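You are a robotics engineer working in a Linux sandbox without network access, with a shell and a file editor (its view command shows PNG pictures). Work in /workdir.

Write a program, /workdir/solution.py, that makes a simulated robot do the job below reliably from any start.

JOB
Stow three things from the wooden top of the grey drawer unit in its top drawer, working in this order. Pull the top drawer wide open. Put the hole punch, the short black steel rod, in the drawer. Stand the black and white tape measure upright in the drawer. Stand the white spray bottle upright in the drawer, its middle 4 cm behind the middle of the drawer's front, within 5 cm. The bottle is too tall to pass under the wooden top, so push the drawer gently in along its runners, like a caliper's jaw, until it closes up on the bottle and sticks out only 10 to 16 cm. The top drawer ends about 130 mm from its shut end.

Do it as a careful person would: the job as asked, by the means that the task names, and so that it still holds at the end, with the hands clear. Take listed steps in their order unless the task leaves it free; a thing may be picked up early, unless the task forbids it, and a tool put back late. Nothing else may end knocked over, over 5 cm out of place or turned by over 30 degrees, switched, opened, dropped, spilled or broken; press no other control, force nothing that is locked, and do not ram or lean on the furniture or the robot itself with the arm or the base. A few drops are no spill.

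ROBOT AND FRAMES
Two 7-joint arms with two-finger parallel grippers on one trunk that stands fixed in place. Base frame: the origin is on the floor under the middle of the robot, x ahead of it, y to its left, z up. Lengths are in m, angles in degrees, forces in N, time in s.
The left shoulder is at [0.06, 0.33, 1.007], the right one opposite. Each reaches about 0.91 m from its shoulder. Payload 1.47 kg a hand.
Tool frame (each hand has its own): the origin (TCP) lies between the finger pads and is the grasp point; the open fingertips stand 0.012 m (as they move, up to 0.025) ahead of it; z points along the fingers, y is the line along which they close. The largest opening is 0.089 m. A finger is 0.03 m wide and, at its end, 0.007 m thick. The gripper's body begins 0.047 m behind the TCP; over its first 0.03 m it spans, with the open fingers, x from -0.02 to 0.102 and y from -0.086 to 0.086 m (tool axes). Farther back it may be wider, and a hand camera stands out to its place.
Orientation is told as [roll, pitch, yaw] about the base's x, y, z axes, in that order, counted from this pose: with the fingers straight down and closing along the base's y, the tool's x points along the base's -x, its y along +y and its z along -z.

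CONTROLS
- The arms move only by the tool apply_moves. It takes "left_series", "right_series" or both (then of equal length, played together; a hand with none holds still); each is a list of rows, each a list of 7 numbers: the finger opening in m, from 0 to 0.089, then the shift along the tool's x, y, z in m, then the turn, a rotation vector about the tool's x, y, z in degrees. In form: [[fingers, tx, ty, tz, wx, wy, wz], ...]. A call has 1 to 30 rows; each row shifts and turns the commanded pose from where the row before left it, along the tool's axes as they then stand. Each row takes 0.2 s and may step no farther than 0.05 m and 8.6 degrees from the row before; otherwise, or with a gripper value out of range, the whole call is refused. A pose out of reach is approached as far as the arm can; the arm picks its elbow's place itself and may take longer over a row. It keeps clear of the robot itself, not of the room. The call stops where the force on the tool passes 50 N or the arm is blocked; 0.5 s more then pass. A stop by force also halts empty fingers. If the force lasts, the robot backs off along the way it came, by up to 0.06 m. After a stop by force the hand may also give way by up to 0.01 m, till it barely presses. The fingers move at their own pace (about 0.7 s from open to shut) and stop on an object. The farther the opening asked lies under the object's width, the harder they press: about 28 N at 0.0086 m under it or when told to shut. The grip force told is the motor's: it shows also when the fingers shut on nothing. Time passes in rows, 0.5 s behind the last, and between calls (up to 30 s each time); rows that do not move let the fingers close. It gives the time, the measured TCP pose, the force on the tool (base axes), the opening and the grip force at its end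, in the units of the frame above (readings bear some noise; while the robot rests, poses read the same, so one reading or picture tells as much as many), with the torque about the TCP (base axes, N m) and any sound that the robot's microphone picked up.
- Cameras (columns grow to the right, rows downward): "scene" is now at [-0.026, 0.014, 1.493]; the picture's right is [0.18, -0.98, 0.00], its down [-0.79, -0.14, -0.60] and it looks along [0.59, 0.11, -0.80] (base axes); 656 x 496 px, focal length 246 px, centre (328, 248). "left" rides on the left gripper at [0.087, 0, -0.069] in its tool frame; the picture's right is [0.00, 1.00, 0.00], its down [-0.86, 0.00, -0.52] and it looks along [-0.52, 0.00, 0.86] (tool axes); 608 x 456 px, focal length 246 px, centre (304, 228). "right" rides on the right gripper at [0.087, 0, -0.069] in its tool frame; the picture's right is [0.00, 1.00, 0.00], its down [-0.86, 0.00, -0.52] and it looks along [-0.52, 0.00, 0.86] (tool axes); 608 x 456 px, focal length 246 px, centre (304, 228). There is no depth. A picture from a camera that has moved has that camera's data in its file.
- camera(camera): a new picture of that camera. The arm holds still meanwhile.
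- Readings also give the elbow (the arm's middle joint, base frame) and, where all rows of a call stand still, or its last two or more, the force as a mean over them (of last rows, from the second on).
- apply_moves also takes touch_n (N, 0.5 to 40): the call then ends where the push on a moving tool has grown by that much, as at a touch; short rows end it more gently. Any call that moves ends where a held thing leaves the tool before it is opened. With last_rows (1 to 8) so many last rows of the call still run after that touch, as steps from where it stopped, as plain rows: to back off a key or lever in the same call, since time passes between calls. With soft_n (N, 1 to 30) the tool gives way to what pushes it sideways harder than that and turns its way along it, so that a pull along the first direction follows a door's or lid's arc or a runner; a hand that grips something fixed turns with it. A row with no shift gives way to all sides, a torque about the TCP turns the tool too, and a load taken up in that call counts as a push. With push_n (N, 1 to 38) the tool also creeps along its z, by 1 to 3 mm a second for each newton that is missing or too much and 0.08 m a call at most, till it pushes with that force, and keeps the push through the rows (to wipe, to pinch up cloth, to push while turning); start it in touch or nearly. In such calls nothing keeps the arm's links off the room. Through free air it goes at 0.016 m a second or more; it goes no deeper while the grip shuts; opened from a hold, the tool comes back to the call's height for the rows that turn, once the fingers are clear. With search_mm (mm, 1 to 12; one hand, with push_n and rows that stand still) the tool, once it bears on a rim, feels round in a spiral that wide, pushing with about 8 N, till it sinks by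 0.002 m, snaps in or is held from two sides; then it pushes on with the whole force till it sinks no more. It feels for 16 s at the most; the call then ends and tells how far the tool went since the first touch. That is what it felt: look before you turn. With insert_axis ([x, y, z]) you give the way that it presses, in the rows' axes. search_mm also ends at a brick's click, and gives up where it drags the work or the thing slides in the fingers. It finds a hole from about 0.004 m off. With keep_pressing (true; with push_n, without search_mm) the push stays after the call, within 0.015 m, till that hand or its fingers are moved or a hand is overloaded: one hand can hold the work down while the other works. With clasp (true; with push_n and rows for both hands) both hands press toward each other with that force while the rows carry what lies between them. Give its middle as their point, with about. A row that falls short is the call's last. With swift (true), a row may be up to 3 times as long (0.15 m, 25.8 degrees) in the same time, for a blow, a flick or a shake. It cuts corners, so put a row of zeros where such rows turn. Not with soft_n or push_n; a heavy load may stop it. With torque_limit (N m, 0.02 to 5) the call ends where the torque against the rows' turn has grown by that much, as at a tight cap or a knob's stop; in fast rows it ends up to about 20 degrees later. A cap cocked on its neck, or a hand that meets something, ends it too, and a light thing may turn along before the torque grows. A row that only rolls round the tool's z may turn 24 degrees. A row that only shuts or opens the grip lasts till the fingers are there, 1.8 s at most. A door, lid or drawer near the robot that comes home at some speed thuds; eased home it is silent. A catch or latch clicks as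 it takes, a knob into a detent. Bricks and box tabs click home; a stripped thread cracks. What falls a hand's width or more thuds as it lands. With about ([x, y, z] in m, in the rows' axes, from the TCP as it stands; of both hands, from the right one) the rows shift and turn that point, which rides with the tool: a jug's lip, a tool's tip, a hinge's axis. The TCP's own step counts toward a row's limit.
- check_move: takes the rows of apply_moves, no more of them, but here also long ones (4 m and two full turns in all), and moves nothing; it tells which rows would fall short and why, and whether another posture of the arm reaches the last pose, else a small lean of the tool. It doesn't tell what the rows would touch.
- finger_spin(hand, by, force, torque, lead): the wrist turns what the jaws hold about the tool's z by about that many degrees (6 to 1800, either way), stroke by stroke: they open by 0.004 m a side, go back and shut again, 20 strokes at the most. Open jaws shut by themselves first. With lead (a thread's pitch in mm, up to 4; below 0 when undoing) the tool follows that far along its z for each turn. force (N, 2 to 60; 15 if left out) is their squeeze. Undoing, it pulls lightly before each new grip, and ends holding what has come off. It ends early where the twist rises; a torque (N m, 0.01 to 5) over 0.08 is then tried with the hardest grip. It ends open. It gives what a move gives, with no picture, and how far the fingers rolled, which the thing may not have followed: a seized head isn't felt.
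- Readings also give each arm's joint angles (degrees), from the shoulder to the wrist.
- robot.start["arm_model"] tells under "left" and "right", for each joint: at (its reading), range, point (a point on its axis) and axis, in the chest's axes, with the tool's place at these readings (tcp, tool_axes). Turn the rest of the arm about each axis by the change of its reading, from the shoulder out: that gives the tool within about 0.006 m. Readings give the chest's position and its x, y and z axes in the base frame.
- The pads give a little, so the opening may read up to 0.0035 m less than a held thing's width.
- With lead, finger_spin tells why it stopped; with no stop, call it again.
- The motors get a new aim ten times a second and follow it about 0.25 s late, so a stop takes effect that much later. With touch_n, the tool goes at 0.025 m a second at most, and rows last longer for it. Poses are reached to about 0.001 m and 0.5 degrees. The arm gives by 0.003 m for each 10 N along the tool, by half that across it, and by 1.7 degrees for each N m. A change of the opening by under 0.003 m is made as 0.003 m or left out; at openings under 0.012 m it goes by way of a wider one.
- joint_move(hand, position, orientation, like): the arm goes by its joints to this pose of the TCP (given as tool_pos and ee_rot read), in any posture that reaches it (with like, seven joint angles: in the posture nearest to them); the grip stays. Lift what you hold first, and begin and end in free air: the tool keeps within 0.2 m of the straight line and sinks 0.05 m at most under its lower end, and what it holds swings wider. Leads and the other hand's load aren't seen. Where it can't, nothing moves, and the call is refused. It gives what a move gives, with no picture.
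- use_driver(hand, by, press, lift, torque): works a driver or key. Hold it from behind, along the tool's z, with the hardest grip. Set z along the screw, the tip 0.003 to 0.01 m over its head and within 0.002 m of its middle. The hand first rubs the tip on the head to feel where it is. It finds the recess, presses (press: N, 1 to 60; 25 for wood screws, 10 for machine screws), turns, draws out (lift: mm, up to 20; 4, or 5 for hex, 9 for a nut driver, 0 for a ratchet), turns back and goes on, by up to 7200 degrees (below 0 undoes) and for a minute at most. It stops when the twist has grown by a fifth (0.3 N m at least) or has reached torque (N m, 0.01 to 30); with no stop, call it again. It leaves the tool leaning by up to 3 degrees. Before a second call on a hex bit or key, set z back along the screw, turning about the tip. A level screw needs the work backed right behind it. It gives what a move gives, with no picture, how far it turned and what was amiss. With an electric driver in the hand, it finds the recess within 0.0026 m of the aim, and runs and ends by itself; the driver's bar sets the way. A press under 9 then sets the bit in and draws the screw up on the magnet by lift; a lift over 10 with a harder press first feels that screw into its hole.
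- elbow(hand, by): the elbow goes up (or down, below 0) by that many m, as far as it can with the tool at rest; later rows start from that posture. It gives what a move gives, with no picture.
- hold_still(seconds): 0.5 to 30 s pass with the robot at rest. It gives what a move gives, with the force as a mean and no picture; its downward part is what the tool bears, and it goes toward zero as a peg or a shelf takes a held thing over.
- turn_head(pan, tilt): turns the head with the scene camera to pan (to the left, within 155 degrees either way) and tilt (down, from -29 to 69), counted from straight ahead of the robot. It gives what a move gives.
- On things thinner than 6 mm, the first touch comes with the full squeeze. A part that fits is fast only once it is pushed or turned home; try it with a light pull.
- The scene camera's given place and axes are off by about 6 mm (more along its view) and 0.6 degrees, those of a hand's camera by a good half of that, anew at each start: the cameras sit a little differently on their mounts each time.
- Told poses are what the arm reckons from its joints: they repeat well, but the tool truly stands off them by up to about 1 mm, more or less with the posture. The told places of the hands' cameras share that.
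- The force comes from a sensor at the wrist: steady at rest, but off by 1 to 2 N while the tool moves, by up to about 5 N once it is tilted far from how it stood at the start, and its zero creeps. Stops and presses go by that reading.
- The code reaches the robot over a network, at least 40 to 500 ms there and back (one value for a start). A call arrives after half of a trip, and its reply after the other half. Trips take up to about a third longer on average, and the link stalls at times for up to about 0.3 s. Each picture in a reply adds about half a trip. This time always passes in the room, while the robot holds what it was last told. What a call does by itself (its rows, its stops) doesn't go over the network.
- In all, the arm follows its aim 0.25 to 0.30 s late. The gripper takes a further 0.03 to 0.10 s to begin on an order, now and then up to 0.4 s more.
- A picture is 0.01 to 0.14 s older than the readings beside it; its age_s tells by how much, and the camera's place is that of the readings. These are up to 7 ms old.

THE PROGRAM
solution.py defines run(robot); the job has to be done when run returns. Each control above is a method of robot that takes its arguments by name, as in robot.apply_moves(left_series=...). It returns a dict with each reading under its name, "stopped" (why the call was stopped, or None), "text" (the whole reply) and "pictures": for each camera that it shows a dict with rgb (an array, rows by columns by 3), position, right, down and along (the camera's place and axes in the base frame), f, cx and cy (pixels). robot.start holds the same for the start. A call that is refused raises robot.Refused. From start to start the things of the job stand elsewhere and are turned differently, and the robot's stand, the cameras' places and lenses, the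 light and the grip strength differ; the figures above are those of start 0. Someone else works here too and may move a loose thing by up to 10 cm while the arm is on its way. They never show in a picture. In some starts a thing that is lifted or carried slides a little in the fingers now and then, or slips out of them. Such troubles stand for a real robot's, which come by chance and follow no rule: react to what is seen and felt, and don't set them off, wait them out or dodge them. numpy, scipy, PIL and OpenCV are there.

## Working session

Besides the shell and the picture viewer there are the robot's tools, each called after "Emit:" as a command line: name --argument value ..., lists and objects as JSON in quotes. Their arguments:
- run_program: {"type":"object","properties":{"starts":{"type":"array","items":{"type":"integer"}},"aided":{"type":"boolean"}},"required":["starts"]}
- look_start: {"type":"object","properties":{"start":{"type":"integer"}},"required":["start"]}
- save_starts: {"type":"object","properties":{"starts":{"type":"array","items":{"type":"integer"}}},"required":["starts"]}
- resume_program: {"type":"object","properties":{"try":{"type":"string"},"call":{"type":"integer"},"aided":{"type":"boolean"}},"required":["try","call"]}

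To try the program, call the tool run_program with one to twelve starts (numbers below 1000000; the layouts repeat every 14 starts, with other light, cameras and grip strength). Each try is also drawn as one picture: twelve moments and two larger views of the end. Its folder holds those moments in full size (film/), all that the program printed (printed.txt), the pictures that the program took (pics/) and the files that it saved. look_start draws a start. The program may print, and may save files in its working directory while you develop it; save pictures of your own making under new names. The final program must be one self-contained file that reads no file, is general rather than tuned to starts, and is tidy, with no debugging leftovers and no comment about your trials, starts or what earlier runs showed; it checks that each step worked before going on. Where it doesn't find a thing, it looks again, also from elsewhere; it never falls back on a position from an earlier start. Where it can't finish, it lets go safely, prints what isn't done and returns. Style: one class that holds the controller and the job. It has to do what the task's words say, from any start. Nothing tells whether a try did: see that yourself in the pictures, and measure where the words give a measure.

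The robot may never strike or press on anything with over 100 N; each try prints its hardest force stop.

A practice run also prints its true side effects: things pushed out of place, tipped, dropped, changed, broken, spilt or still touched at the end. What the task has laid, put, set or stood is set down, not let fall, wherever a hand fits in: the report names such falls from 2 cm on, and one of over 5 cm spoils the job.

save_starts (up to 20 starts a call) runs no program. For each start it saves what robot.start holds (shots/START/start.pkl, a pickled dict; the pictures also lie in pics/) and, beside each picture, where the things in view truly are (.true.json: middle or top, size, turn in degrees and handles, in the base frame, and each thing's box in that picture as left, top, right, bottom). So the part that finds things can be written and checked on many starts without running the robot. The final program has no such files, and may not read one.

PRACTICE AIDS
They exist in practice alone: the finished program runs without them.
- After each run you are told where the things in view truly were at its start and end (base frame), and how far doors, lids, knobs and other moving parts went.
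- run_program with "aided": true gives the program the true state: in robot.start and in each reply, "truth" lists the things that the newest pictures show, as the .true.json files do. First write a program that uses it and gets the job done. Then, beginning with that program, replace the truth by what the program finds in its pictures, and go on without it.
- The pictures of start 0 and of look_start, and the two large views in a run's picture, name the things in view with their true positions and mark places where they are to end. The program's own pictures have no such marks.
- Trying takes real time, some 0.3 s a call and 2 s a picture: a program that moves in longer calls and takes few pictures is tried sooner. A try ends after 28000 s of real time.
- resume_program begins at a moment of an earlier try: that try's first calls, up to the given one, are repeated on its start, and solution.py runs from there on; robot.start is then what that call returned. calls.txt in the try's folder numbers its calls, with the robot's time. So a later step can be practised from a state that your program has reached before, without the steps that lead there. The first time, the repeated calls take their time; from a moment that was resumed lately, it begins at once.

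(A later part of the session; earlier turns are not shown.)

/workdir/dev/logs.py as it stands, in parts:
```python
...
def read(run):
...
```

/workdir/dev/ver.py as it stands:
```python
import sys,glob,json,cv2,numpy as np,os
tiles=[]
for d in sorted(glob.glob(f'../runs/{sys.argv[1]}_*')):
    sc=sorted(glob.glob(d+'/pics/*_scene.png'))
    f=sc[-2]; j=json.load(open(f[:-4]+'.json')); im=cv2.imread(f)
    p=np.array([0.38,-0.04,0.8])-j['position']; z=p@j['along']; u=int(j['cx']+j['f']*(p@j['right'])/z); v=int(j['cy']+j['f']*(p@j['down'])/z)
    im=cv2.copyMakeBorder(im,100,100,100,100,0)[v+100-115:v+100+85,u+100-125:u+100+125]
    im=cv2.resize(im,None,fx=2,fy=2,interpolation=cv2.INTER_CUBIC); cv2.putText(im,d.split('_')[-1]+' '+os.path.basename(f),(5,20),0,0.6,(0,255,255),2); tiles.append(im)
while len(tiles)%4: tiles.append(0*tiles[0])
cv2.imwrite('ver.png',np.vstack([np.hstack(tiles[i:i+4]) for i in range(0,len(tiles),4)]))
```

```bash
cd /workdir/dev; sed -n 420,900p stow.py
```

```text
        return wrist, elbow, twist, np.where((span > 0.643) | (span < 0.2), np.inf, strain)

    def inner_face(self):
        return FRONT_FACE + FRONT_THICKNESS - self.opening

    def obstacles(self, hand, ignore):
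        """Boxes to keep off; the first two are the faces that things stand on."""
        face, inner = FRONT_FACE - self.opening, self.inner_face()
        top = block((0, -TOP_HALF_WIDTH, -TOP_THICKNESS), (TOP_DEPTH, TOP_HALF_WIDTH, 0))
        floor = block((inner, -0.27, -0.17), (0.1, 0.27, FLOOR_LEVEL))
        sides = [block((inner, y - 0.012, -0.17), (0.1, y + 0.012, WALL_TOP + 0.005))
                 for y in (-INNER_HALF_WIDTH - 0.01, INNER_HALF_WIDTH + 0.01)]
        body = block((FRONT_FACE, -0.29, -TOP_HEIGHT), (TOP_DEPTH, 0.29, -TOP_THICKNESS))
        shelves = block((0.12, -2, -TOP_HEIGHT), (1, -0.37, 1.5))
        walls = [block((x, y, -TOP_HEIGHT), (1, 2, 1.5)) for x, y in ((TOP_DEPTH, -2), (-2, SIDE_WALL))]
        other_hand = block((-0.07, -0.07, -0.32), (0.11, 0.07, 0.02), self.tool("left" if hand == "right" else "right"))
        boxes = [top, floor, *sides, body, shelves, *walls, other_hand]
        if "front" not in ignore:
            boxes += [block((face, -0.3, -0.175), (inner, 0.3, FRONT_TOP)),
                      block((face - 0.028, -0.05, HANDLE_LEVEL - 0.02), (face, 0.05, HANDLE_LEVEL + 0.02))]
        if "back" not in ignore:
            boxes.append(block((WORK_DEPTH, -TOP_HALF_WIDTH, 0), (TOP_DEPTH, TOP_HALF_WIDTH, 0.065)))
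        for name, pose in self.places.items():
            if name not in ignore:
                boxes += [block(low, high, pose, 0.003) for low, high in THINGS[name]["boxes"]]
        return boxes

    def clearance(self, hand, poses, width, ignore=(), load=None):
        """Least gaps of arm, hand and load to the standing faces and to all else; the arm's twist and strain."""
        balls = self.hand_balls(width)
        if load:
            name, in_hand = load
            cover = np.array(THINGS[name]["balls"])
            balls = np.vstack([balls, np.column_stack([carry_points(in_hand, cover[:, :3]), cover[:, 3]])])
        wrist, elbow, twist, strain = self.posture(hand, poses)
        shares = np.linspace(0, 1, 6)
        forearm = wrist[..., None, :] + shares[:, None] * (elbow - wrist)[..., None, :]
        points = np.float32(np.concatenate([carry_points(poses, balls[:, :3]), forearm], axis=-2))
        radii = np.concatenate([balls[:, 3], 0.055 + 0.035 * shares])
        gaps = []
        for pose, half in self.obstacles(hand, ignore):
            beyond = np.abs((points - np.float32(pose[:3, 3])) @ np.float32(pose[:3, :3])) - np.float32(half)
            x, y, z = np.moveaxis(np.maximum(beyond, 0), -1, 0)
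            gaps.append((np.sqrt(x * x + y * y + z * z) - radii).min(axis=-1))
        return np.min(gaps[:2], axis=0), np.min(gaps[2:], axis=0), twist, strain

    def pose_cost(self, hand, poses, width, ignore=(), load=None):
        ground, other, _, strain = self.clearance(hand, np.array(poses), width, ignore, load)
        tightness = np.maximum(0.03 - other, 0) / 0.012 + np.maximum(0.008 - other, 0) / 0.001
        return np.where((ground < -0.003) | (other < 0.001), np.inf, strain + tightness)

    # ---- Pictures ----

    def project(self, view, points):
        """Pixels and depths of points."""
        seen = carry_points(view["lens"] @ self.unit, points)
        return seen[..., :2] / np.maximum(seen[..., 2:], 0.02) + view["offset"], seen[..., 2]

    def outline(self, view, points):
        """The outline of a convex body in sixteenths of a pixel, or None if it is behind the camera."""
        pixels, depths = self.project(view, points)
        ahead = depths > 0.02
        return cv2.convexHull(np.int32(16 * pixels[ahead]))[:, 0] if ahead.sum() > 2 else None

    def stencil(self, view, bodies, grow=0):
        """The pixels that show these convex bodies."""
        mask = np.zeros(view["tones"].shape[1:], np.uint8)
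        for points in bodies:
            outline = self.outline(view, points)
            if outline is not None:
                cv2.fillConvexPoly(mask, outline, 1, shift=4)
        return cv2.dilate(mask, square(grow)) > 0

    def arm_pieces(self, hand, whole):
        """The convex pieces of the jaws and, if whole, of the rest of the arm."""
        tool, half, tip = self.tool(hand), self.width(hand) / 2 - 0.003, self.fingertip(self.width(hand)) + 0.003
        pad = [(half, tip), (half + 0.014, tip), (half + 0.027, tip - 0.04), (half, tip - 0.04)]
        links = [(half, tip - 0.035), (half + 0.034, tip - 0.035), (half + 0.045, -0.055), (0.004, -0.055)]
        pieces = [np.array([(x, side * y, z) for x in (-0.02, 0.02) for y, z in piece])
                  for piece in (pad, links) for side in (-1, 1)]
        pieces.append(lattice((-0.03, 0.036), (-0.1, 0.1), (-0.08, -0.047)))
        if not whole:
            return [carry_points(tool, piece) for piece in pieces]
        pieces += [rings((-0.06, 0.045, 0.062), (-0.29, 0.05, 0.05)),
                   lattice((0.03, 0.115), (-0.026, 0.026), (-0.11, -0.055))]
        joints = [tool[:3, 3] - HAND_LENGTH * tool[:3, 2], self.posture(hand, tool)[0],
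                  self.from_base(self.state[f"{hand}_elbow"]), self.shoulder(hand)]
        ball = 0.075 * direction(lattice(*[(-1, 0, 1)] * 3))
        return ([carry_points(tool, piece) for piece in pieces]
                + [np.vstack([one + ball, other + ball]) for one, other in zip(joints, joints[1:])])

    def make_view(self, camera, picture):
        """A picture as the tones of its pixels (red, blue, brightness), its projection and what the arms hide."""
        axes = np.array([picture[key] for key in ("right", "down", "along")])
        optics = np.array([[picture["f"], 0, picture["cx"] - 0.5], [0, picture["f"], picture["cy"] - 0.5], [0, 0, 1]])
        lens = np.vstack([optics @ np.column_stack([axes, -axes @ picture["position"]]), (0, 0, 0, 1)])
        red, green, blue = np.moveaxis(np.log(cv2.GaussianBlur(np.float32(picture["rgb"]), (0, 0), 0.6) + 8), -1, 0)
        view = {"camera": camera, "lens": lens, "offset": np.zeros(2), "f": picture["f"],
                "eye": self.from_base(picture["position"]),
                "tones": np.array([red - green, blue - green, np.maximum(red, green)])}
        view["hidden"] = self.stencil(view, [piece for hand in HANDS if hand == camera or not self.parked(hand)
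                                             for piece in self.arm_pieces(hand, hand != camera)])
        return view

    def photo(self, camera):
        return self.make_view(camera, self.call("camera", camera=camera)["pictures"][camera])

    def backdrops(self, view):
        """The pixels that show the top, and those that show the drawer's inside."""
        top, (x, y, _) = self.stencil(view, [TOP_POINTS]), view["eye"]
        levels = [WALL_TOP, FLOOR_LEVEL] if x > self.inner_face() and abs(y) < INNER_HALF_WIDTH else [WALL_TOP]
        inside = lattice(np.linspace(self.inner_face(), 0.1, 16), np.linspace(-1, 1, 16) * INNER_HALF_WIDTH, levels)
        return top, self.stencil(view, [inside]) & ~top

    def sort_colours(self, view):
        """Share each pixel among wood, white, black and orange, going by the wood's own tone, and find streaks."""
        (red, blue, light), (top, drawer) = view["tones"], self.backdrops(view)
        wooden = top & ~view["hidden"] & (red - blue > 0.36) & (red > 0.05) & (red < 0.42)
        floor = drawer & ~view["hidden"]
        if wooden.sum() > 500:
            self.wood_tones[view["camera"]] = np.median(red[wooden]), np.median(blue[wooden])
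        wood_red, wood_blue = self.wood_tones[view["camera"]]
        dark = np.where(drawer, np.median(light[floor]) - 0.05 if floor.any() else 0,
                        np.median(light[wooden] if wooden.sum() > 500 else light)) - light
        grey = ramp(wood_red - red + blue - wood_blue, 0.15, 0.35)
        black = np.maximum(grey * ramp(dark, 0.3, 0.7), ramp(dark, 0.6, 1.0))
        orange = ramp(red - wood_red, 0.12, 0.3) * (1 - black)
        white = grey * (1 - black - orange)
        sizes = [0.011 * view["f"] / max(view["eye"][2] - level, 0.06) for level in (FLOOR_LEVEL, 0)]
        filled = [cv2.morphologyEx(light, cv2.MORPH_CLOSE, square(size)) for size in sizes]
        streak = ramp(np.where(drawer, *filled) - light, 0.15, 0.5) * np.minimum(0.5 + black + 2 * white, 1)
        shown, lighter = np.float32(~view["hidden"]), 0
        for size, pixels in zip(sizes, (drawer, top)):
            total, count = (cv2.GaussianBlur(part * shown * pixels, (0, 0), size / 2) for part in (light, 1))
            lighter += pixels * (light - total / (count + 1e-6))
        view["colours"] = np.float32([1 - white - black - orange, white, black, orange, streak, lighter]) * shown

    def prepare(self, view):
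        """Work out what each pixel counts for each paint.

        Views from afar are shifted to fit the top; the shifts are found while no arm hides it."""
        camera = view["camera"]
        self.sort_colours(view)
        if all(map(self.parked, HANDS)):
            moves = [lambda offset, size, axis=axis: offset + 2 * size * axis for axis in np.eye(2)]
            _, self.offsets[camera] = climb(lambda offset: self.top_fit({**view, "offset": offset}),
                                            np.zeros(2), moves, 2)
        if camera not in HANDS or self.parked(camera):
            view["offset"] = self.offsets[camera]
        top, view["drawer"] = self.backdrops(view)
        view["gains"] = np.zeros((len(PAINTS), *top.shape), np.float32)
        for backdrop, pixels in (("room", ~top & ~view["drawer"]), ("top", top), ("drawer", view["drawer"])):
            for paint, weights in EVIDENCE[backdrop].items():
                view["gains"][paint] += np.tensordot(np.float32(weights), view["colours"], 1) * pixels
        return view

    def look(self, camera):
        return self.prepare(self.photo(camera))

    # ---- Finding the unit ----

    def top_pixels(self, view):
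        return self.stencil(view, [TOP_POINTS]) & ~view["hidden"]

    def top_fit(self, view):
        """How much more of the top's outline is filled with wood than with anything else."""
        return (view["colours"][0][self.top_pixels(view)] - 0.5).sum()

    def fit_unit(self, views, seeds):
        """Move the unit's frame from the seed with the warmest colour to where the views show the top.

        Tells whether the top's outline is then wood for the most part."""
        def warmth(unit):
            self.unit = unit
            tones = np.hstack([view["tones"][:2, self.top_pixels(view)] for view in views])
            return np.minimum(tones[0] - tones[1], 0.7).sum() / (tones.shape[1] + 3000)

        def score(unit):
            self.unit = unit
            return sum(self.top_fit(view) for view in views)

        moves = [lambda unit, size, axis=axis: shift(*0.02 * size * np.array(axis)) @ unit
                 for axis in ((1, 0, 0), (0, 1, 0), (0, 0, 1), (1, 0, -1), (2, 0, -1))]
        moves.append(lambda unit, size: unit @ turn("z", 3 * size))
        self.unit = max(seeds, key=warmth)
        for rounds in (1, 4):
            for view in views:
                self.sort_colours(view)
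            best, self.unit = climb(score, self.unit, moves, rounds)
        area = sum(self.top_pixels(view).sum() for view in views)
        return best > 0.15 * area > 0 and abs(self.unit[2, 3] - TOP_HEIGHT) < 0.15

    def find_unit(self):
        """Find the top roughly, turning the head if need be, and then finely from the parked hands."""
        seeds = [shift(x, y, TOP_HEIGHT) for x, y in lattice(np.arange(0.35, 0.9, 0.1), np.arange(-0.4, 0.45, 0.1))]
        pans = [0, 35, -35]
        while not self.fit_unit([self.photo(camera) for camera in CAMERAS], seeds):
            if not pans:
                raise RuntimeError("the drawer unit is nowhere to be seen")
            self.call("turn_head", pan=pans.pop(0), tilt=50)
        self.park()
        if not self.fit_unit([self.photo(camera) for camera in CAMERAS], [self.unit]):
            raise RuntimeError("the drawer unit's top is not where it was first seen")
        if abs(self.unit[1, 0]) < np.sin(np.radians(2)):
            self.unit = shift(*self.unit[:3, 3])

    # ---- Finding the things ----

    @staticmethod
    def level_under(pose):
        """Height of the face under a thing: the top's or the drawer floor's."""
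        return 0.0 if pose[2, 3] > FLOOR_LEVEL / 2 and pose[0, 3] > -0.03 else FLOOR_LEVEL

    def in_drawer(self, pose):
        return self.level_under(pose) == FLOOR_LEVEL

    @staticmethod
    def mark(name, pose):
        """Where a thing's most telling part is."""
        return carry_points(pose, np.array([THINGS[name]["mark"][1]]))[0]

    def gains(self, view, name, pose):
        """Draw a thing at a pose; returns what each pixel in the drawing's box counts for it, in cm2."""
        margin, parts = ([(paint, carry_points(pose, points)) for paint, points in THINGS[name][key]]
                         for key in ("margin", "parts"))
        parts.sort(key=lambda part: -norm(part[1].mean(axis=0) - view["eye"]))
        drawn = [(paint, self.outline(view, points)) for paint, points in margin + parts]
        drawn = [(paint, outline) for paint, outline in drawn if outline is not None]
        if not drawn:
            return np.zeros(1)
        corners = np.vstack([outline for _, outline in drawn]) // 16
        (left, top), (right, bottom) = np.maximum([corners.min(axis=0), corners.max(axis=0) + 2], 0)
        gains = view["gains"][:, top:bottom, left:right]
        if not gains.size:
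            return np.zeros(1)
        paints = np.zeros(gains.shape[1:], np.uint8)
        for paint, outline in drawn:
            cv2.fillConvexPoly(paints, np.int32(outline - (16 * left, 16 * top)), paint, shift=4)
        if name != BOTTLE and self.in_drawer(pose):
            paints *= view["drawer"][top:bottom, left:right]
        distance = norm((pose[:3, 3] if name == BOTTLE else self.mark(name, pose)) - view["eye"])
        return np.take_along_axis(gains, paints[None], 0) * (100 * distance / view["f"]) ** 2

    def support(self, views, name, pose):
        """How well the views bear a pose out. One that speaks against it counts half: the thing may be covered."""
        x, y, _ = carry_points(pose, THINGS[name]["parts"][0][1]).T
        if self.in_drawer(pose):
            fits = (x.min() > self.inner_face() - 0.008 and np.abs(y).max() < INNER_HALF_WIDTH + 0.004
                    and x.mean() < (0 if name == TAPE else 0.03))
        else:
            fits = x.mean() < WORK_DEPTH and abs(y.mean()) < TOP_HALF_WIDTH
        if not fits:
            return -np.inf
        sums = np.array([self.gains(view, name, pose).sum() for view in views])
        return np.maximum(sums, 0.5 * sums).sum()

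    def agreement(self, views, name, pose):
        """The share by which the pixels that speak for a pose outweigh those against it."""
        gains = np.concatenate([self.gains(view, name, pose).ravel() for view in views])
        return gains.sum() / (np.abs(gains).sum() + 1)

    def hints(self, views, name, rest, level):
        """Votes and rough poses, resting thus on a face, at which the views agree on a thing's most telling paint."""
        (paint, _, radius), mark, cell = THINGS[name]["mark"], self.mark(name, rest), 0.004
        xs, side = ((self.inner_face() - cell, 0.07), INNER_HALF_WIDTH) if level else ((0, WORK_DEPTH), TOP_HALF_WIDTH)
        grid = np.stack(np.meshgrid(np.arange(*xs, cell), np.arange(-side, side, cell), [level]), -1)[:, :, 0]
        votes = np.zeros(grid.shape[:2], np.float32)
        for view in views:
            pixels, depths = self.project(view, grid + (0, 0, mark[2]))
            gains = view["gains"][paint].clip(0, 1) * (view["drawer"] if level and name != BOTTLE else 1)
            plan = (depths > 0.05) * cv2.remap(gains, np.float32(pixels), None, cv2.INTER_LINEAR)
            votes += cv2.morphologyEx(plan, cv2.MORPH_CLOSE, square(radius / cell))
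        votes = np.subtract(*(cv2.GaussianBlur(votes ** 2, (0, 0), size * radius / cell) for size in (1, 2)))
        peaks = (votes == cv2.dilate(votes, square(4))) & (votes > 0.03)
        return [(vote, shift(*spot - mark * (1, 1, 0)) @ rest) for vote, spot in zip(votes[peaks], grid[peaks])]

    def guesses(self, views, name):
        """The best of some poses round the best hints, both for a thing that stands and for one that has fallen."""
        found, rests, score = [], THINGS[name]["rests"], functools.partial(self.support, views, name)
        for group, count in ((rests[:1], 3), (rests[1:], 8)):
            hints = [hint for rest in group for level in (0.0, FLOOR_LEVEL)
                     for hint in self.hints(views, name, rest, level)]
            for _, pose in sorted(hints, key=first)[-count:]:
                found += sorted((shift(x, y) @ self.spun(name, pose, yaw) for yaw in YAWS[::2]
                                 for x, y in 0.013 * lattice((-1, 0, 1), (-1, 0, 1))), key=score)[-2:]
        return sorted(found, key=score)[-6:]

    def spun(self, name, pose, degrees):
        centre = shift(*self.mark(name, pose))
        return centre @ turn("z", degrees) @ inv(centre) @ pose

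    def leant(self, pose, degrees):
        """A fallen bottle's pose with more lean and its head over the same spot; one that stands stays so."""
        lean = lean_of(pose)
        if abs(lean) < 5:
            return pose
        leaning = pose @ inv(tipped(lean)) @ tipped(np.copysign(np.clip(abs(lean) + degrees, 12, 90), lean))
        return shift(*(self.mark(BOTTLE, pose) - self.mark(BOTTLE, leaning))[:2]) @ leaning

    def nudges(self, name):
        """Small moves of a thing on the face that it rests on."""
        moves = [lambda pose, size: self.spun(name, pose, 12 * size)]
        moves += [lambda pose, size, axis=axis: shift(*0.008 * size * axis) @ pose for axis in np.eye(3)[:2]]
        if name == BOTTLE:
            moves.append(lambda pose, size: self.leant(pose, 6 * size))
        return moves

    def search(self, views, name):
        """The score and the pose that the views bear out best anywhere on the top or in the drawer."""
        score, moves = functools.partial(self.support, views, name), self.nudges(name)
        rough = sorted((climb(score, pose, moves, 1) for pose in self.guesses(views, name)), key=first)
        seeds = [pose for _, pose in rough[-2:]]
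        seeds += [self.spun(name, pose, yaw) for pose in seeds[-1:] for yaw in (-25, 25, -90, 90, 180)]
        return max((climb(score, pose, moves, 3) for pose in seeds), key=first, default=(0, None))

    def refine(self, views, name, expected, moves, slack=0.03):
        """The score and the pose that the views bear out best near the expected one."""
        def score(pose):
            distance, angle = norm(self.mark(name, pose) - self.mark(name, expected)), apart(pose, expected)[1]
            support = self.support(views, name, pose)
            return support * np.exp(-(distance / slack) ** 2 - (angle / 30) ** 2) if support > 0 else support

        starts = [move(expected, size) for move in moves for size in (-1.5, -0.75, 0, 0.75, 1.5)]
        return max((climb(score, pose, moves, 3) for pose in sorted(starts, key=score)[-2:]), key=first)

    def without_others(self, view, name):
        """The view with the pixels of the other things left out."""
        bodies = [carry_points(pose, points) for other, pose in self.places.items() if other != name
                  for _, points in THINGS[other]["parts"]]
        return {**view, "gains": view["gains"] * ~self.stencil(view, bodies, 2)}

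    def locate(self, views, name):
        """Note where the views show a thing. A small one that was set down stays there unless seen elsewhere."""
        views = [self.without_others(view, name) for view in views]
        least, known = THINGS[name]["least score"][0], self.places.pop(name, None)
        fits = [self.search(views, name)]
        if known is not None:
            score, pose = self.refine(views, name, known, self.nudges(name))
            distance, angle = apart(pose, known)
            if name in self.set_down and name != BOTTLE and score < least:
                score, pose = least, known
            elif name in self.set_down and distance < 0.012 and angle < 15:
                pose = known
            fits.append((1.25 * score, pose))
        score, pose = max(fits, key=first)
        if name in self.studied and score > least and norm(self.mark(name, pose) - self.mark(name, known)) < 0.02:
            pose = known
        else:
            self.studied.discard(name)
        if score > least:
            self.places[name] = pose

    def viewpoints(self):
        """Hands and tool poses from which a face of the tape measure is seen from close by, the best first."""
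        middle, options = self.mark(TAPE, self.places[TAPE]), []
        tools = np.array([aim(middle, *angles) @ shift(z=-0.12) for angles in lattice(YAWS, (0, 15, 30), (0, 180))])
        sight = direction(carry_points(tools, np.array([CAMERA_PLACE]))[:, 0] - middle)
        cost = 8 * np.maximum(0.75 - np.abs(sight @ self.places[TAPE][:3, 1]), 0)
        if self.in_drawer(self.places[TAPE]):
            wall, top = (middle + sight * (level - FLOOR_LEVEL) / sight[:, 2:] for level in (WALL_TOP, 0))
            covered = [top[:, 0], self.inner_face() - wall[:, 0], np.abs(wall[:, 1]) - INNER_HALF_WIDTH]
            cost += 100 * np.maximum(np.max(covered, axis=0) + 0.03, 0)
        for hand in HANDS:
            options += [(total, hand, tool) for total, tool in zip(cost + self.pose_cost(hand, tools, OPEN), tools)]
        return [(hand, tool) for total, hand, tool in sorted(options, key=first)[:8] if np.isfinite(total)]

    def edge_share(self, view, points):
        """The share of a convex body's outline near which the picture steps from dark to light, going outward."""
        outline = self.outline(view, points)
        if outline is None:
            return 0.0
        sides = np.roll(outline, -1, axis=0) - outline
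        spots = (outline + sides * np.linspace(0.06, 0.94, 8)[:, None, None]) / 16
        outward = direction(sides[:, ::-1] * (1, -1))
        light = np.array([cv2.remap(view["tones"][2], np.float32(spots + step * outward), None, cv2.INTER_LINEAR,
                                    borderMode=cv2.BORDER_REPLICATE) for step in range(-4, 5)])
        steps = ramp((light[2:] - light[:-2]).max(axis=0), 0.05, 0.3)
        return np.average(steps.mean(axis=0), weights=norm(sides, axis=1) + 1)

    def which_way_up(self, views):
        """The score and the pose that fit best, in colours and edges, for the tape measure resting where it is."""
        def merit(fit):
            score, pose = fit
            case, near = carry_points(pose, CASE + CASE_MIDDLE), int((views[0]["eye"] - pose[:3, 3]) @ pose[:3, 1] > 0)
            return score * (0.1 + self.edge_share(views[0], case) + self.edge_share(views[0], case[near::2]))

        known, score = self.places[TAPE], functools.partial(self.support, views, TAPE)
        spot = shift(*self.mark(TAPE, known)[:2], self.level_under(known))
        seeds = [spot @ turn("z", yaw) @ rest for rest in (np.eye(4), ON_A_FACE[0], *ON_THE_RIM) for yaw in YAWS[::2]]
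        return max((climb(score, pose, self.nudges(TAPE), 3) for pose in [known, *seeds]), key=merit)

    def study_tape(self):
        """Tell which way up the tape measure is, with a close look at the two corners that mark its base."""
        hand = next((hand for hand, tool in self.viewpoints() if self.travel(hand, tool)), None)
        if hand:
            score, self.places[TAPE] = self.which_way_up(self.close_views(hand, TAPE))
            if score > THINGS[TAPE]["least score"][1]:
                self.studied.add(TAPE)
            else:
                del self.places[TAPE]
            self.park()

    def survey(self):
        """Look for the things from afar and, for those that don't show, from over the drawer and the top."""
        def still_wanted():
            for name in wanted:
                self.locate(views, name)
            return [name for name in wanted if name not in self.places]

        self.park()
        views = [self.look(camera) for camera in CAMERAS]
        shut_in = [name for name in (PUNCH, TAPE) if self.stowed(name) and self.places[name][0, 3] > -0.03]
        wanted = [name for name in reversed(THINGS) if name not in shut_in]
        wanted = still_wanted()
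        for (hand, side), (x, tilt) in itertools.product(HANDS.items(), ((-0.2, 0), (-0.03, 15))):
            if wanted:
                self.park(but=hand)
                if self.travel(hand, aim((x, 0.1 * side, 0.32), -20 * side, tilt)):
                    views.append(self.look(hand))
                    wanted = still_wanted()
        self.park()
        if TAPE in self.places.keys() - self.studied and (self.in_drawer(self.places[TAPE]) or not self.upright(TAPE)):
            self.study_tape()

    def close_views(self, hand, name):
        """What the hand's camera shows of a thing; the bottle is too big for that camera alone."""
        cameras = [hand] + [camera for camera in CAMERAS if camera != hand and name == BOTTLE]
        return [self.without_others(self.look(camera), name) for camera in cameras]

    def inspect(self, hand, name):
        """Correct a thing's place from close by, or raise if it has gone from there."""
        views, known = self.close_views(hand, name), self.places[name]
        score, pose = self.refine(views, name, known, self.nudges(name))
        if (score < THINGS[name]["least score"][1]
                or self.agreement(views, name, pose) < THINGS[name]["least agreement"][int(self.in_drawer(known))]
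                or norm(self.mark(name, pose) - self.mark(name, known)) > 0.017):
            self.set_down.discard(name)
            self.studied.discard(name)
            raise RuntimeError(f"the {name} is not where it was seen before")
        self.places[name] = pose

    def hanging(self, hand):
        """The pose in which the bottle is seen to hang in the jaws."""
        tool = self.tool(hand)
        moves = [lambda pose, size, axis=axis: shift(*0.012 * size * axis) @ pose for axis in tool[:3, (0, 2)].T]
        moves.append(lambda pose, size: tool @ turn("y", 4 * size) @ inv(tool) @ pose)
        return self.refine(self.close_views(hand, BOTTLE), BOTTLE, tool @ self.held[1], moves, 0.08)[1]

    # ---- Planning ----

    @staticmethod
    def lines(begin, end, shares):
        """Points along some lines from begin to end, each by way of two more points."""
        one, two = (2 * begin + end) / 3, (begin + 2 * end) / 3
        vias = [(one + (0, y, z), two + (0, y, z)) for y in (0, -0.06, 0.06, -0.12, 0.12) for z in (0, 0.06, 0.14)]
        corners = [np.array([x, point[1] + y, max(point[2], 0.03) + z]) for point in (begin, end)
                   for x in (-0.08, -0.2) for y in (0, -0.12, 0.12) for z in (0, 0.1)]
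        corners += [point + (0, 0, z) for point in (begin, end) for z in (0.06, 0.14)]
        vias += [(via, (via + end) / 2) if norm(via - begin) < norm(via - end) else ((begin + via) / 2, via)
                 for via in corners]
        weights = np.maximum(1 - np.abs(3 * shares[:, None] - np.arange(4)), 0)
        return weights @ np.array([(begin, *pair, end) for pair in vias])

    def path_costs(self, hand, paths, width, ignore, load):
        """Costs of paths for their length, strain and tight spots. A load is to stay low and over the furniture."""
        ground, other, twist, strain = self.clearance(hand, paths, width, ignore, load)
        gap, strain = np.minimum(ground + 0.01, other), np.minimum(strain, 6)
        cost = (4 * norm(np.diff(paths[..., :3, 3], axis=-2), axis=-1).sum(axis=-1)
                + strain.mean(axis=-1) + strain.max(axis=-1) / 2
                + 150 * np.maximum(0.05 - (other if load else gap), 0).mean(axis=-1)
                + 4 * (np.abs(np.diff(twist, axis=-1)) > 180).sum(axis=-1))
        if load:
            x, y = np.moveaxis((paths @ load[1])[..., :2, 3], -1, 0)
            outside = np.abs(y) - np.where(x > 0, TOP_HALF_WIDTH, INNER_HALF_WIDTH) + 0.05
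            cost += 30 * (ground + np.maximum(outside + 0.05, 0)).mean(axis=-1)
            cost[outside.max(axis=-1) > np.maximum(outside[..., 0], 0) + 0.015] = np.inf
        cost[gap.min(axis=-1) < np.minimum(gap[..., [0, -1]].min(axis=-1) - 0.002, 0.012)] = np.inf
        return cost

    def routes(self, hand, start, goal, width, ignore=(), load=None):
        """The best clear path between two poses for each way round and each timing of the turn, the best first."""
```

```bash
cd /workdir/dev; sed -n 900,1387p stow.py
```

```text
        """The best clear path between two poses for each way round and each timing of the turn, the best first."""
        relative = Rotation.from_matrix(goal[:3, :3] @ start[:3, :3].T)
        spin = 2 * np.arctan2(*relative.as_quat(canonical=True)[2:])
        lean = (Rotation.from_rotvec([0, 0, -spin]) * relative).as_rotvec()
        shares, found = np.linspace(0, 1, 37), []
        lines = self.lines(start[:3, 3], goal[:3, 3], shares)
        timings = [timing[:, None] for timing in (shares, ramp(shares, 0, 2 / 3), ramp(shares, 1 / 3, 1))]
        for whole, timing in itertools.product((spin, spin - np.copysign(2 * np.pi, spin)), timings):
            turning = Rotation.from_rotvec(timing * [0, 0, whole]) * Rotation.from_rotvec(timing * lean)
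            paths = np.tile(np.eye(4), (*lines.shape[:2], 1, 1))
            paths[..., :3, :3], paths[..., :3, 3] = turning.as_matrix() @ start[:3, :3], lines
            costs = self.path_costs(hand, paths, width, ignore, load) + abs(whole) / 3
            found.append((costs.min(), list(paths[costs.argmin(), 4::4])))
        return [path for cost, path in sorted(found, key=first) if np.isfinite(cost)]

    def grasp_pose(self, name, grip):
        """The grip on the thing where it is, raised so that the fingertips clear what it rests on."""
        pose = self.places[name] @ grip["pose"]
        lowest = pose[2, 3] + self.fingertip(grip["width"]) * pose[2, 2] - 0.015 * abs(pose[2, 0])
        return shift(z=max(0.0, self.level_under(self.places[name]) + 0.0015 - lowest)) @ pose

    def load(self, name, grip):
        """A thing and its pose in the tool's frame, once the jaws have shut on it with this grip."""
        return name, inv(self.grasp_pose(name, grip)) @ self.places[name] @ turn("z", grip["skew"])

    @staticmethod
    def retreat(load, share=1.0):
        """The tool's shift away from a load that it has set down, or a share of it.

        It is back along the fingers, but level and longer from under the bottle's head, which they would hook."""
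        if load and load[0] == BOTTLE and inv(load[1])[2, 3] < UNDER_HEAD:
            return shift(*-0.09 * share * across(np.eye(3)[2], load[1][:3, 2]))
        return shift(z=-0.06 * share)

    def distrust(self, hand, name, pose):
        """Cost of a grasp for being like those that have missed the thing."""
        return sum(2 * max(1 - apart(pose, missed)[1] / 40, 0) for missed in self.misses[hand, name])

    def spots_in_drawer(self, name):
        """Poses at which a thing is stowed, and their costs. The middle lane is the bottle's."""
        if name == BOTTLE:
            spots = [shift(self.inner_face() + BOTTLE_SETBACK) @ turn("z", yaw) for yaw in (90, -90)]
        else:
            spots = [shift(x, y) @ turn("z", yaw) for x in (-0.11, -0.15, -0.19) for y in (-0.13, 0.13) for yaw in YAWS]
        return [(shift(z=FLOOR_LEVEL) @ pose, 0) for pose in spots]

    def way_stations(self, name):
        """Poses in the drawer's middle from which a thing is easy to take anew with another grip, and their costs.

        The tape measure lies there with its round side toward a side wall, so that a hand can come in aslant."""
        spots, cost = [], 6 if self.upright(name) else 1
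        if name == BOTTLE:
            spots = [shift(x) @ turn("z", yaw) for x in (-0.1, -0.15) for yaw in YAWS]
        elif name == TAPE:
            spots = [shift(x) @ turn("z", yaw) @ rest for x in (-0.11, -0.16) for yaw in (0, 180) for rest in ON_A_FACE]
        spots = [shift(z=FLOOR_LEVEL) @ pose for pose in spots]
        gaps = [apart(pose, self.places[name]) for pose in spots]
        return [(pose, cost) for pose, (distance, angle) in zip(spots, gaps) if distance > 0.08 or angle > 40]

    def spots_aside(self, name, wanted):
        """Poses at which a thing leaves the way to the wanted one free, and their costs."""
        if self.in_drawer(self.places[name]):
            spots = self.spots_in_drawer(name) + self.way_stations(name)
        else:
            spots = [(shift(x, y) @ turn("z", yaw), 0)
                     for x in (0.07, 0.14) for y in np.linspace(-0.22, 0.22, 7) for yaw in YAWS[::2]]
        side = self.mark(wanted, self.places[wanted])[1]
        return [(pose, cost + 40 * max(0.26 - abs(pose[1, 3] - side), 0)) for pose, cost in spots]

    def placings(self, hand, start, load, width, spots):
        """Ways to set a held thing down, the best first, each as a cost and four tool poses.

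        The poses lead from past the top's edge down into the drawer, low along it and to rest."""
        name, in_hand = load
        drop = self.level_under(start @ in_hand) - self.level_under(spots[0][0])
        ways = [(spot, spot, cost) for spot, cost in spots]
        if name == BOTTLE and drop:
            ways = [(shift(x - spot[0, 3]) @ spot, spot, extra) for spot, cost in spots if not cost
                    for x, extra in ((-0.07, 0), (-0.14, 2))] + [way for way in ways if way[2]]
        entry, rest, cost = map(np.array, zip(*ways))
        entry, rest = entry @ inv(in_hand), rest @ inv(in_hand)
        stages = [shift(z=LIFT + drop) @ entry, shift(z=LIFT) @ entry, shift(z=LIFT) @ rest, rest]
        leaving = [rest @ self.retreat(load, share) for share in (0.5, 1)]
        gap, (distance, angle) = min(OPEN, width + 0.018), apart(start, rest)
        cost = (cost + 5 * distance + angle / 150 + self.pose_cost(hand, stages, gap, (name,), load).max(axis=0)
                + self.pose_cost(hand, leaving, gap, (name,)).max(axis=0) / 3)
        return [(cost[k], [stage[k] for stage in stages]) for k in np.argsort(cost)[:6] if np.isfinite(cost[k])]

    def carry_way(self, hand, start, load, width, spots, lead=()):
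        """A path for a held thing that the arm can follow after lead, and the poses that end it; or None."""
        for _, stages in self.placings(hand, start, load, width, spots):
            for path in self.routes(hand, start, stages[0], width, (load[0], "back"), load)[:2]:
                if self.reachable(hand, [*lead, *path, *stages[1:], stages[-1] @ self.retreat(load)]):
                    return path, stages
        return None

    def plan_pick(self, name, spots):
        """A hand, a grip and the path to a pose short of it, such that the thing can go to one of the spots."""
        options, ignore = [], (name, "back") if self.places[name][0, 3] > WORK_DEPTH - 0.07 else (name,)
        for hand, grip in itertools.product(HANDS, THINGS[name]["grips"]):
            pose, load = self.grasp_pose(name, grip), self.load(name, grip)
            if abs(pose[2, 1]) > 0.2 or pose[2, 2] > 0.05:
                continue
            stages = [*(pose @ shift(z=z) for z in np.linspace(-0.1, 0, 6)), shift(z=LIFT) @ pose]
            cost = (grip["cost"] + self.distrust(hand, name, pose) + 10 * max(-0.2 - pose[0, 2], 0)
                    + self.pose_cost(hand, stages, grip["gap"], ignore).max())
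            if np.isfinite(cost):
                for placing, _ in self.placings(hand, pose, load, grip["width"], spots)[:1]:
                    options.append((cost + placing, hand, grip, stages, load))
        for _, hand, grip, (hover, *_, pose, lifted), load in sorted(options, key=first)[:16]:
            for path in self.routes(hand, self.tool(hand), hover, grip["gap"])[:3]:
                lead = path + [pose, lifted]
                if self.reachable(hand, lead):
                    if self.carry_way(hand, lifted, load, grip["width"], spots, lead):
                        return hand, grip, path
                    break
        return None

    def way_up(self, yaw, along, back, early):
        """Poses of the fallen bottle as it rises, while its base slides along after it.

        It also turns and moves back: late or, if early, before it has risen much."""
        lean, shares = lean_of(self.places[BOTTLE]), np.linspace(0, 1, 13)
        foot = self.places[BOTTLE] @ inv(tipped(lean))
        slide = -np.copysign(along, lean) * foot[:3, 1]
        timing = (np.maximum(1.5 * shares - 0.5, shares / 4), ramp(shares, 0, 0.4)) if early else (shares, shares ** 2)
        return np.array([shift(*slide * risen + (-back * turned, 0, LIFT * risen ** 4)) @ foot @ turn("z", yaw * turned)
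                         @ tipped(lean * (1 - risen)) for risen, turned in zip(*timing)])

    def plan_raising(self):
        """A hand, a grip on the fallen bottle's neck, the path to a pose short of it, and the choice of its way up."""
        choices = lattice(range(-120, 121, 30), (0, 0.06, 0.12, 0.18), (0, 0.04, 0.08), (0, 1))
        ways, options = np.array([self.way_up(*choice) for choice in choices]), []
        way_costs = np.abs(choices) @ (1 / 45, 5, 15, 2) + 25 * np.maximum(np.abs(ways[:, -1, 1, 3]) - 0.1, 0)
        side = np.copysign(90, -lean_of(self.places[BOTTLE]))
        leans = [(0, 90), (0, 75), (0, 60), (0, 103), (20, 90), (-20, 90)]
        for hand, (aside, tilt), roll in itertools.product(HANDS, leans, (0, 180)):
            grip = make_grip(aim((0.002, 0, 0.185), side + aside, tilt, roll) @ shift(z=-0.008), 0.033, 0.048,
                             abs(90 - tilt) / 30 + abs(aside) / 10)
            tools, load = ways @ grip["pose"], (BOTTLE, inv(grip["pose"]))
            rest = shift(z=-LIFT) @ tools[:, -1:]
            stages = np.concatenate([tools[:, :1] @ [shift(z=z) for z in (-0.1, -0.066, -0.033)], tools,
                                     rest @ [self.retreat(load, share) for share in (0.5, 1)]], axis=1)
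            gaps = np.minimum(*self.clearance(hand, tools, grip["gap"], (BOTTLE, PUNCH), load)[:2])
            costs = (grip["cost"] + way_costs + self.distrust(hand, BOTTLE, tools[0, 0])
                     + self.pose_cost(hand, stages, grip["gap"], (BOTTLE, PUNCH, "back")).max(axis=1)
                     + self.pose_cost(hand, rest[:, 0], grip["gap"], (BOTTLE,), load))
            costs[gaps.min(axis=1) < gaps[:, 0] - 0.004] = np.inf
            options += [(costs[k], hand, grip, list(stages[k]), choices[k])
                        for k in np.argsort(costs)[:8] if np.isfinite(costs[k])]
        for _, hand, grip, stages, choice in sorted(options, key=first)[:24]:
            for path in self.routes(hand, self.tool(hand), stages[0], grip["gap"])[:2]:
                if self.reachable(hand, path + stages[1:]):
                    return hand, grip, path, choice
        return None

    # ---- The drawer ----

    def widest(self):
        """The opening at which the drawer's front is just short of the robot's stand."""
        return min(0.44, self.unit[0, 3] + FRONT_FACE - STAND_EDGE - 0.012)

    def note_opening(self, opening):
        for name, pose in self.places.items():
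            if self.in_drawer(pose):
                self.places[name] = shift(x=self.opening - opening) @ pose
        self.opening = opening

    def pull_handle(self, hand):
        """Feel for the drawer's front, pinch the cup pull from above and below and draw it out by a hand's width."""
        def at(x):
            return aim((FRONT_FACE - self.opening + x, 0, HANDLE_LEVEL), 0, 90, -90 * HANDS[hand])

        gap = self.jaws[hand] = 0.07
        if not self.travel(hand, at(-0.1)):
            raise RuntimeError("the handle is out of reach")
        self.move(hand, [at(-0.06)])
        if not self.feel(hand, at(0.005 + self.opening)):
            raise RuntimeError("the drawer's front is not where it was seen")
        error = self.tool(hand)[0, 3] + self.fingertip(gap) - at(0)[0, 3]
        if self.unit_touched:
            self.note_opening(self.opening - error)
        elif abs(error) < 0.02:
            self.unit = self.unit @ shift(x=error)
        else:
            raise RuntimeError("the fingers met something short of the drawer's front")
        self.move(hand, [at(-self.fingertip(0.035) - 0.002)])
        if not 0.025 < self.set_jaws(hand, 0, soft_n=2) < 0.045:
            raise RuntimeError("the jaws missed the handle")
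        self.unit, self.unit_touched = self.unit @ shift(z=self.tool(hand)[2, 3] - HANDLE_LEVEL), True
        for distance, stride in ((0.03, 0.004), (0.09 - self.opening, 0.012)):
            start = self.tool(hand)
            self.glide(hand, [shift(x=-distance) @ start], stride)
            self.note_opening(self.opening + start[0, 3] - self.tool(hand)[0, 3])
            if self.width(hand) < 0.025:
                raise RuntimeError("the handle slipped from the jaws")
        self.ajar = self.opening > 0.09
        self.set_jaws(hand, gap)
        self.move(hand, [shift(x=-0.035, z=0.004) @ self.tool(hand)])

    def take_front(self, end):
        """Pinch the upper edge of the drawer's front at a spot from which it can be slid to end; returns the hand."""
        def at(y, roll, lift=0.0):
            return aim((self.inner_face() - FRONT_THICKNESS / 2, y, FRONT_TOP - 0.008 + lift), 90, 0, roll)

        gap, begin, options = 0.066, self.opening, []
        for hand, y, roll in itertools.product(HANDS, (-0.18, -0.14, -0.08, 0.08, 0.14, 0.18), (0, 180)):
            stages, cost = [at(y, roll, 0.08)], 2 * self.parked(hand)
            for opening in (end, begin):
                self.note_opening(opening)
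                stages.insert(1, at(y, roll))
                cost += self.pose_cost(hand, [at(y, roll, 0.08), at(y, roll)], gap, ("front",)).max()
            if np.isfinite(cost):
                options.append((cost, hand, stages))
        for _, hand, stages in sorted(options, key=first)[:8]:
            self.park(but=hand)
            for path in self.routes(hand, self.tool(hand), stages[0], gap)[:3]:
                if self.reachable(hand, path + stages[1:]):
                    self.jaws[hand] = gap
                    self.move(hand, path)
                    self.move(hand, [shift(z=0.045) @ stages[1]])
                    if self.feel(hand, stages[1], 4):
                        raise RuntimeError("the fingers landed on the drawer's front")
                    self.set_jaws(hand, 0.026)
                    self.follow_front(hand)
                    return hand
        raise RuntimeError("the drawer's front is out of reach")

    def follow_front(self, hand):
        """Take the drawer's opening from the hand that holds its front."""
        if abs(self.width(hand) - 0.03) > 0.003:
            raise RuntimeError("the jaws don't hold the drawer's front")
        self.note_opening(FRONT_FACE + FRONT_THICKNESS / 2 - self.tool(hand)[0, 3])

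    def slide_drawer(self, end, stride, newtons):
        """Slide the drawer to this opening; the last stretch is slow and ends at a touch."""
        hand = self.take_front(end)
        near = end + np.clip(self.opening - end, -0.03, 0.03)
        self.glide(hand, [shift(x=self.opening - near) @ self.tool(hand)], stride)
        self.follow_front(hand)
        self.glide(hand, [shift(x=self.opening - end) @ self.tool(hand)], 0.003, touch_n=newtons)
        self.follow_front(hand)
        self.set_jaws(hand, 0.055)
        self.move(hand, [shift(z=0.08) @ self.tool(hand)])

    def open_drawer(self):
        if not self.ajar:
            self.pull_handle("left" if self.unit[1, 3] > 0.03 else "right")
        if self.ajar:
            self.slide_drawer(self.widest(), 0.012, 12)

    def closed_up(self):
        """The opening at which the top's edge meets the bottle's shoulder."""
        return self.opening + carry_points(self.places[BOTTLE], rings((0.115, 0.045, 0.024)))[:, 0].max()

    def close_drawer(self):
        self.slide_drawer(self.closed_up(), 0.006, 9)

    # ---- Handling the things ----

    def take_hold(self, hand, name, grip, path):
        """Follow path, come in along the fingers, looking on the way, and shut the jaws on a thing."""
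        self.misses[hand, name].append(self.grasp_pose(name, grip))
        self.jaws[hand] = grip["gap"]
        self.move(hand, path)
        for back in (0.1, 0.05):
            self.inspect(hand, name)
            pose = self.grasp_pose(name, grip)
            self.move(hand, [pose @ shift(z=-back), pose @ shift(z=-0.05)])
        if name == PUNCH:
            self.feel(hand, shift(z=-0.008) @ pose)
            if abs(self.tool(hand)[2, 3] - pose[2, 3]) > 0.007:
                raise RuntimeError("the fingers met something beside the punch")
            self.move(hand, [shift(z=0.0015) @ self.tool(hand)])
        elif self.feel(hand, pose):
            raise RuntimeError(f"the fingers met the {name}")
        self.inspect(hand, name)
        self.tare = self.weight(hand)
        self.set_down.discard(name)
        self.studied.discard(name)
        if abs(self.set_jaws(hand, 0) - grip["width"]) > 0.008:
            raise RuntimeError(f"the jaws missed the {name}")
        self.held = self.load(name, grip)
        self.misses[hand, name].pop()

    def dragging(self, hand):
        """Tells whether the bottle's weight is off the hand that holds it."""
        return self.held[0] == BOTTLE and self.weight(hand) - self.tare < 4

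    def lower(self, hand, level):
        """Bring the held thing straight down till it meets the face at this level.

        A bottle that has sunk in the jaws and trails is first lifted, so that it hangs straight."""
        if self.dragging(hand):
            self.move(hand, [shift(z=0.02) @ self.tool(hand)], stride=0.008)
        name, in_hand = self.held
        cover = np.array(THINGS[name]["balls"])
        height = (carry_points(self.tool(hand) @ in_hand, cover[:, :3])[:, 2] - cover[:, 3]).min() - level
        rest = shift(z=-height) @ self.tool(hand)
        if height > 0.06 and not self.dragging(hand):
            self.move(hand, [shift(z=0.055) @ rest], stride=0.02)
        met = self.feel(hand, shift(z=-0.015) @ rest, 2.5)
        early = self.tool(hand)[2, 3] - rest[2, 3]
        if self.width(hand) < 0.005:
            raise RuntimeError(f"the {name} slipped from the jaws")
        if not met or early > 0.05:
            raise RuntimeError(f"the {name} did not come to stand where it should")
        self.held = name, inv(self.tool(hand)) @ shift(z=-early) @ self.tool(hand) @ in_hand

    def release(self, hand):
        """Open the jaws a little and back away from what is between them; at a snag, ease off and open them wide."""
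        retreat = self.retreat(self.held)
        if self.held:
            name, in_hand = self.held
            pose = self.tool(hand) @ in_hand
            rest = max(THINGS[name]["rests"], key=lambda rest: rest[2, :3] @ pose[2, :3])
            self.places[name], self.held = shift(z=self.level_under(pose) + rest[2, 3] - pose[2, 3]) @ pose, None
        self.set_jaws(hand, min(OPEN, self.width(hand) + 0.018))
        for _ in range(3):
            back = self.tool(hand) @ retreat
            if not self.glide(hand, [back, shift(z=0.04) @ back], 0.005, touch_n=3):
                return
            self.feel(hand, shift(z=-0.015) @ self.tool(hand))
            self.set_jaws(hand, OPEN)
        raise RuntimeError(f"the {hand} hand does not come free")

    def transfer(self, name, spots):
        """Take a thing to one of the spots; False if no hand gets at it."""
        plan = self.plan_pick(name, spots)
        if not plan:
            return False
        (hand, grip, path), level = plan, self.level_under(spots[0][0])
        self.take_hold(hand, name, grip, path)
        del self.places[name]
        self.move(hand, [shift(z=LIFT) @ self.tool(hand)], stride=0.008)
        if name == BOTTLE and (self.tool(hand) @ self.held[1] - self.hanging(hand))[2, 3] > 0.015:
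            raise RuntimeError(f"the {name} slid in the jaws")
        way = self.carry_way(hand, self.tool(hand), self.held, self.width(hand), spots)
        if not way:
            raise RuntimeError(f"there is no clear way for the {name}")
        path, (_, low, over, _) = way
        self.move(hand, path, stride=0.025, swing=6)
        self.lower(hand, level)
        if apart(low, over)[0] > 0.01:
            raised = shift(z=0.02) @ self.tool(hand)
            self.move(hand, [raised, shift(*(over - low)[:3, 3]) @ raised], stride=0.015)
            self.lower(hand, level)
        self.release(hand)
        self.set_down.add(name)
        return True

    def raise_bottle(self):
        """Take the fallen bottle by its neck and stand it up near where its base is; False if no hand gets at it."""
        plan = self.plan_raising()
        if not plan:
            return False
        (hand, grip, path, choice), level = plan, self.level_under(self.places[BOTTLE])
        self.take_hold(hand, BOTTLE, grip, path)
        way = self.way_up(*choice) @ grip["pose"]
        del self.places[BOTTLE]
        self.move(hand, list(shift(*(self.tool(hand) - way[0])[:3, 3]) @ way[1:]), stride=0.01, swing=3)
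        pose = self.hanging(hand)
        self.held = BOTTLE, inv(self.tool(hand)) @ pose
        swing = np.degrees(np.cross(pose[:3, 2], (0, 0, 1)) @ self.tool(hand)[:3, 1])
        self.move(hand, [self.tool(hand) @ turn("y", swing)], swing=2)
        self.lower(hand, level)
        self.release(hand)
        return True

    def drag(self, name):
        """Press shut fingers on a thing that lies by the drawer's edge and draw it inward; False if none get there."""
        x, y, z = self.mark(name, self.places[name])
        inward, options = shift(*0.07 * direction(np.array([self.inner_face() / 2 - x, -y, 0]))), []
        for hand, heading, tilt, roll in itertools.product(HANDS, YAWS, (15, 30, 45, 60), (0, 180)):
            corner = shift(np.copysign(0.015, roll - 90), 0, -self.fingertip(0))
            pose = aim((x, y, 2 * z - FLOOR_LEVEL), heading, tilt, roll) @ corner
            over = shift(z=0.012) @ pose
            stages = [*(over @ shift(z=-back) for back in (0.1, 0.05, 0)), pose, inward @ pose]
            options.append((tilt / 30 + self.pose_cost(hand, stages, 0, (name,)).max(), hand, stages))
        for cost, hand, (hover, _, over, pose, _) in sorted(options, key=first)[:8]:
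            if np.isfinite(cost) and self.travel(hand, hover):
                self.set_jaws(hand, 0)
                self.move(hand, [over], stride=0.015)
                if self.feel(hand, shift(z=-0.012) @ pose, 6):
                    pressed = shift(z=-0.004) @ self.tool(hand)
                    self.glide(hand, [pressed, inward @ pressed], 0.005)
                self.move(hand, [shift(z=0.012) @ self.tool(hand), inward @ hover], stride=0.015)
                del self.places[name]
                self.studied.discard(name)
                return True
        return False

    def make_way(self, name, plan):
        """Move aside a thing without which there would be a plan for the named one; False if there is none."""
        for other in [other for other in self.places if other != name]:
            pose = self.places.pop(other)
            in_the_way = plan() is not None
            self.places[other] = pose
            if in_the_way and self.transfer(other, self.spots_aside(other, name)):
                return True
        return False

    def stow(self, name):
        """Bring a thing to its place in the drawer, or a step nearer to that."""
        if name not in self.places:
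            raise RuntimeError(f"the {name} is nowhere to be seen")
        spots, stations = self.spots_in_drawer(name), self.way_stations(name)
        if name == BOTTLE and not self.upright(name):
            moved = self.raise_bottle() or self.make_way(name, self.plan_raising)
        elif self.in_place(name):
            moved = self.transfer(name, spots)
            self.set_down.add(name)
        else:
            moved = (name in self.set_down and self.transfer(name, spots) or self.transfer(name, spots + stations)
                     or self.make_way(name, lambda: self.plan_pick(name, spots + stations))
                     or self.in_drawer(self.places[name]) and self.drag(name))
        if not moved and not self.stowed(name):
            self.studied.discard(name)
            raise RuntimeError(f"no hand gets at the {name}")

    # ---- The job ----

    def upright(self, name):
        return self.places[name][2, 2] > 0.985

    def in_place(self, name):
        """Tells whether a thing is where the job wants it. While there are tries left, the bottle has less leeway."""
        if name not in self.places or not self.in_drawer(self.places[name]):
            return False
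        if name != BOTTLE:
            return name == PUNCH or self.upright(name)
        off = norm(self.places[name][:2, 3] - (self.inner_face() + BOTTLE_SETBACK, 0))
        leeway = 0.035 if self.tries[f"stow the {name}"] < TRIES else 0.047
        return self.upright(name) and off < leeway and self.closed_up() < 0.11 + leeway

    def stowed(self, name):
        return name in self.set_down and self.in_place(name)

    def steps_left(self):
        """What is still to do, in order, as words and action."""
        steps = {f"stow the {name}": functools.partial(self.stow, name) for name in THINGS if not self.stowed(name)}
        narrow = not self.ajar or self.opening < self.widest() - 0.03
        if narrow and any(self.tries[words] < TRIES for words in steps):
            steps = {"pull the drawer wide open": self.open_drawer, **steps}
        if not self.stowed(BOTTLE) or self.opening > self.closed_up() + 0.008:
            steps["push the drawer up to the bottle"] = self.close_drawer
        return steps

    def next_step(self):
        """The first step that has tries left and what it needs, or None."""
        for words, action in self.steps_left().items():
            if self.tries[words] < TRIES and (action != self.close_drawer or self.stowed(BOTTLE)):
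                self.tries[words] += 1
                return action
            if action == self.open_drawer:
                break
        return None

    def let_go(self):
        """Set down what is held, and free the hands."""
        for hand in HANDS:
            if not self.parked(hand):
                if self.held and self.width(hand) > 0.005:
                    self.attempt(lambda: self.lower(hand, self.level_under(self.tool(hand) @ self.held[1])))
                self.attempt(lambda: self.release(hand))

    @staticmethod
    def attempt(action, times=1):
        """Tells whether an action went through in so many attempts."""
        for _ in range(times):
            try:
                action()
                return True
            except RuntimeError as trouble:
                print(f"Trouble: {trouble}.")
        return False

    def work(self):
        if self.attempt(self.find_unit, 2):
            while self.attempt(self.survey, 3) and (step := self.next_step()):
                if not self.attempt(step):
                    self.let_go()
        left = self.steps_left()
        print(f"Not done: {'; '.join(left)}." if left else "The job is done.")


def run(robot):
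    Stower(robot).work()
```

```bash
cd /workdir/dev; cat stow.py aid.py > ../solution.py; python -c "import ast;ast.parse(open('../solution.py').read())"; python ver.py 040
```

```text
(no output)
```

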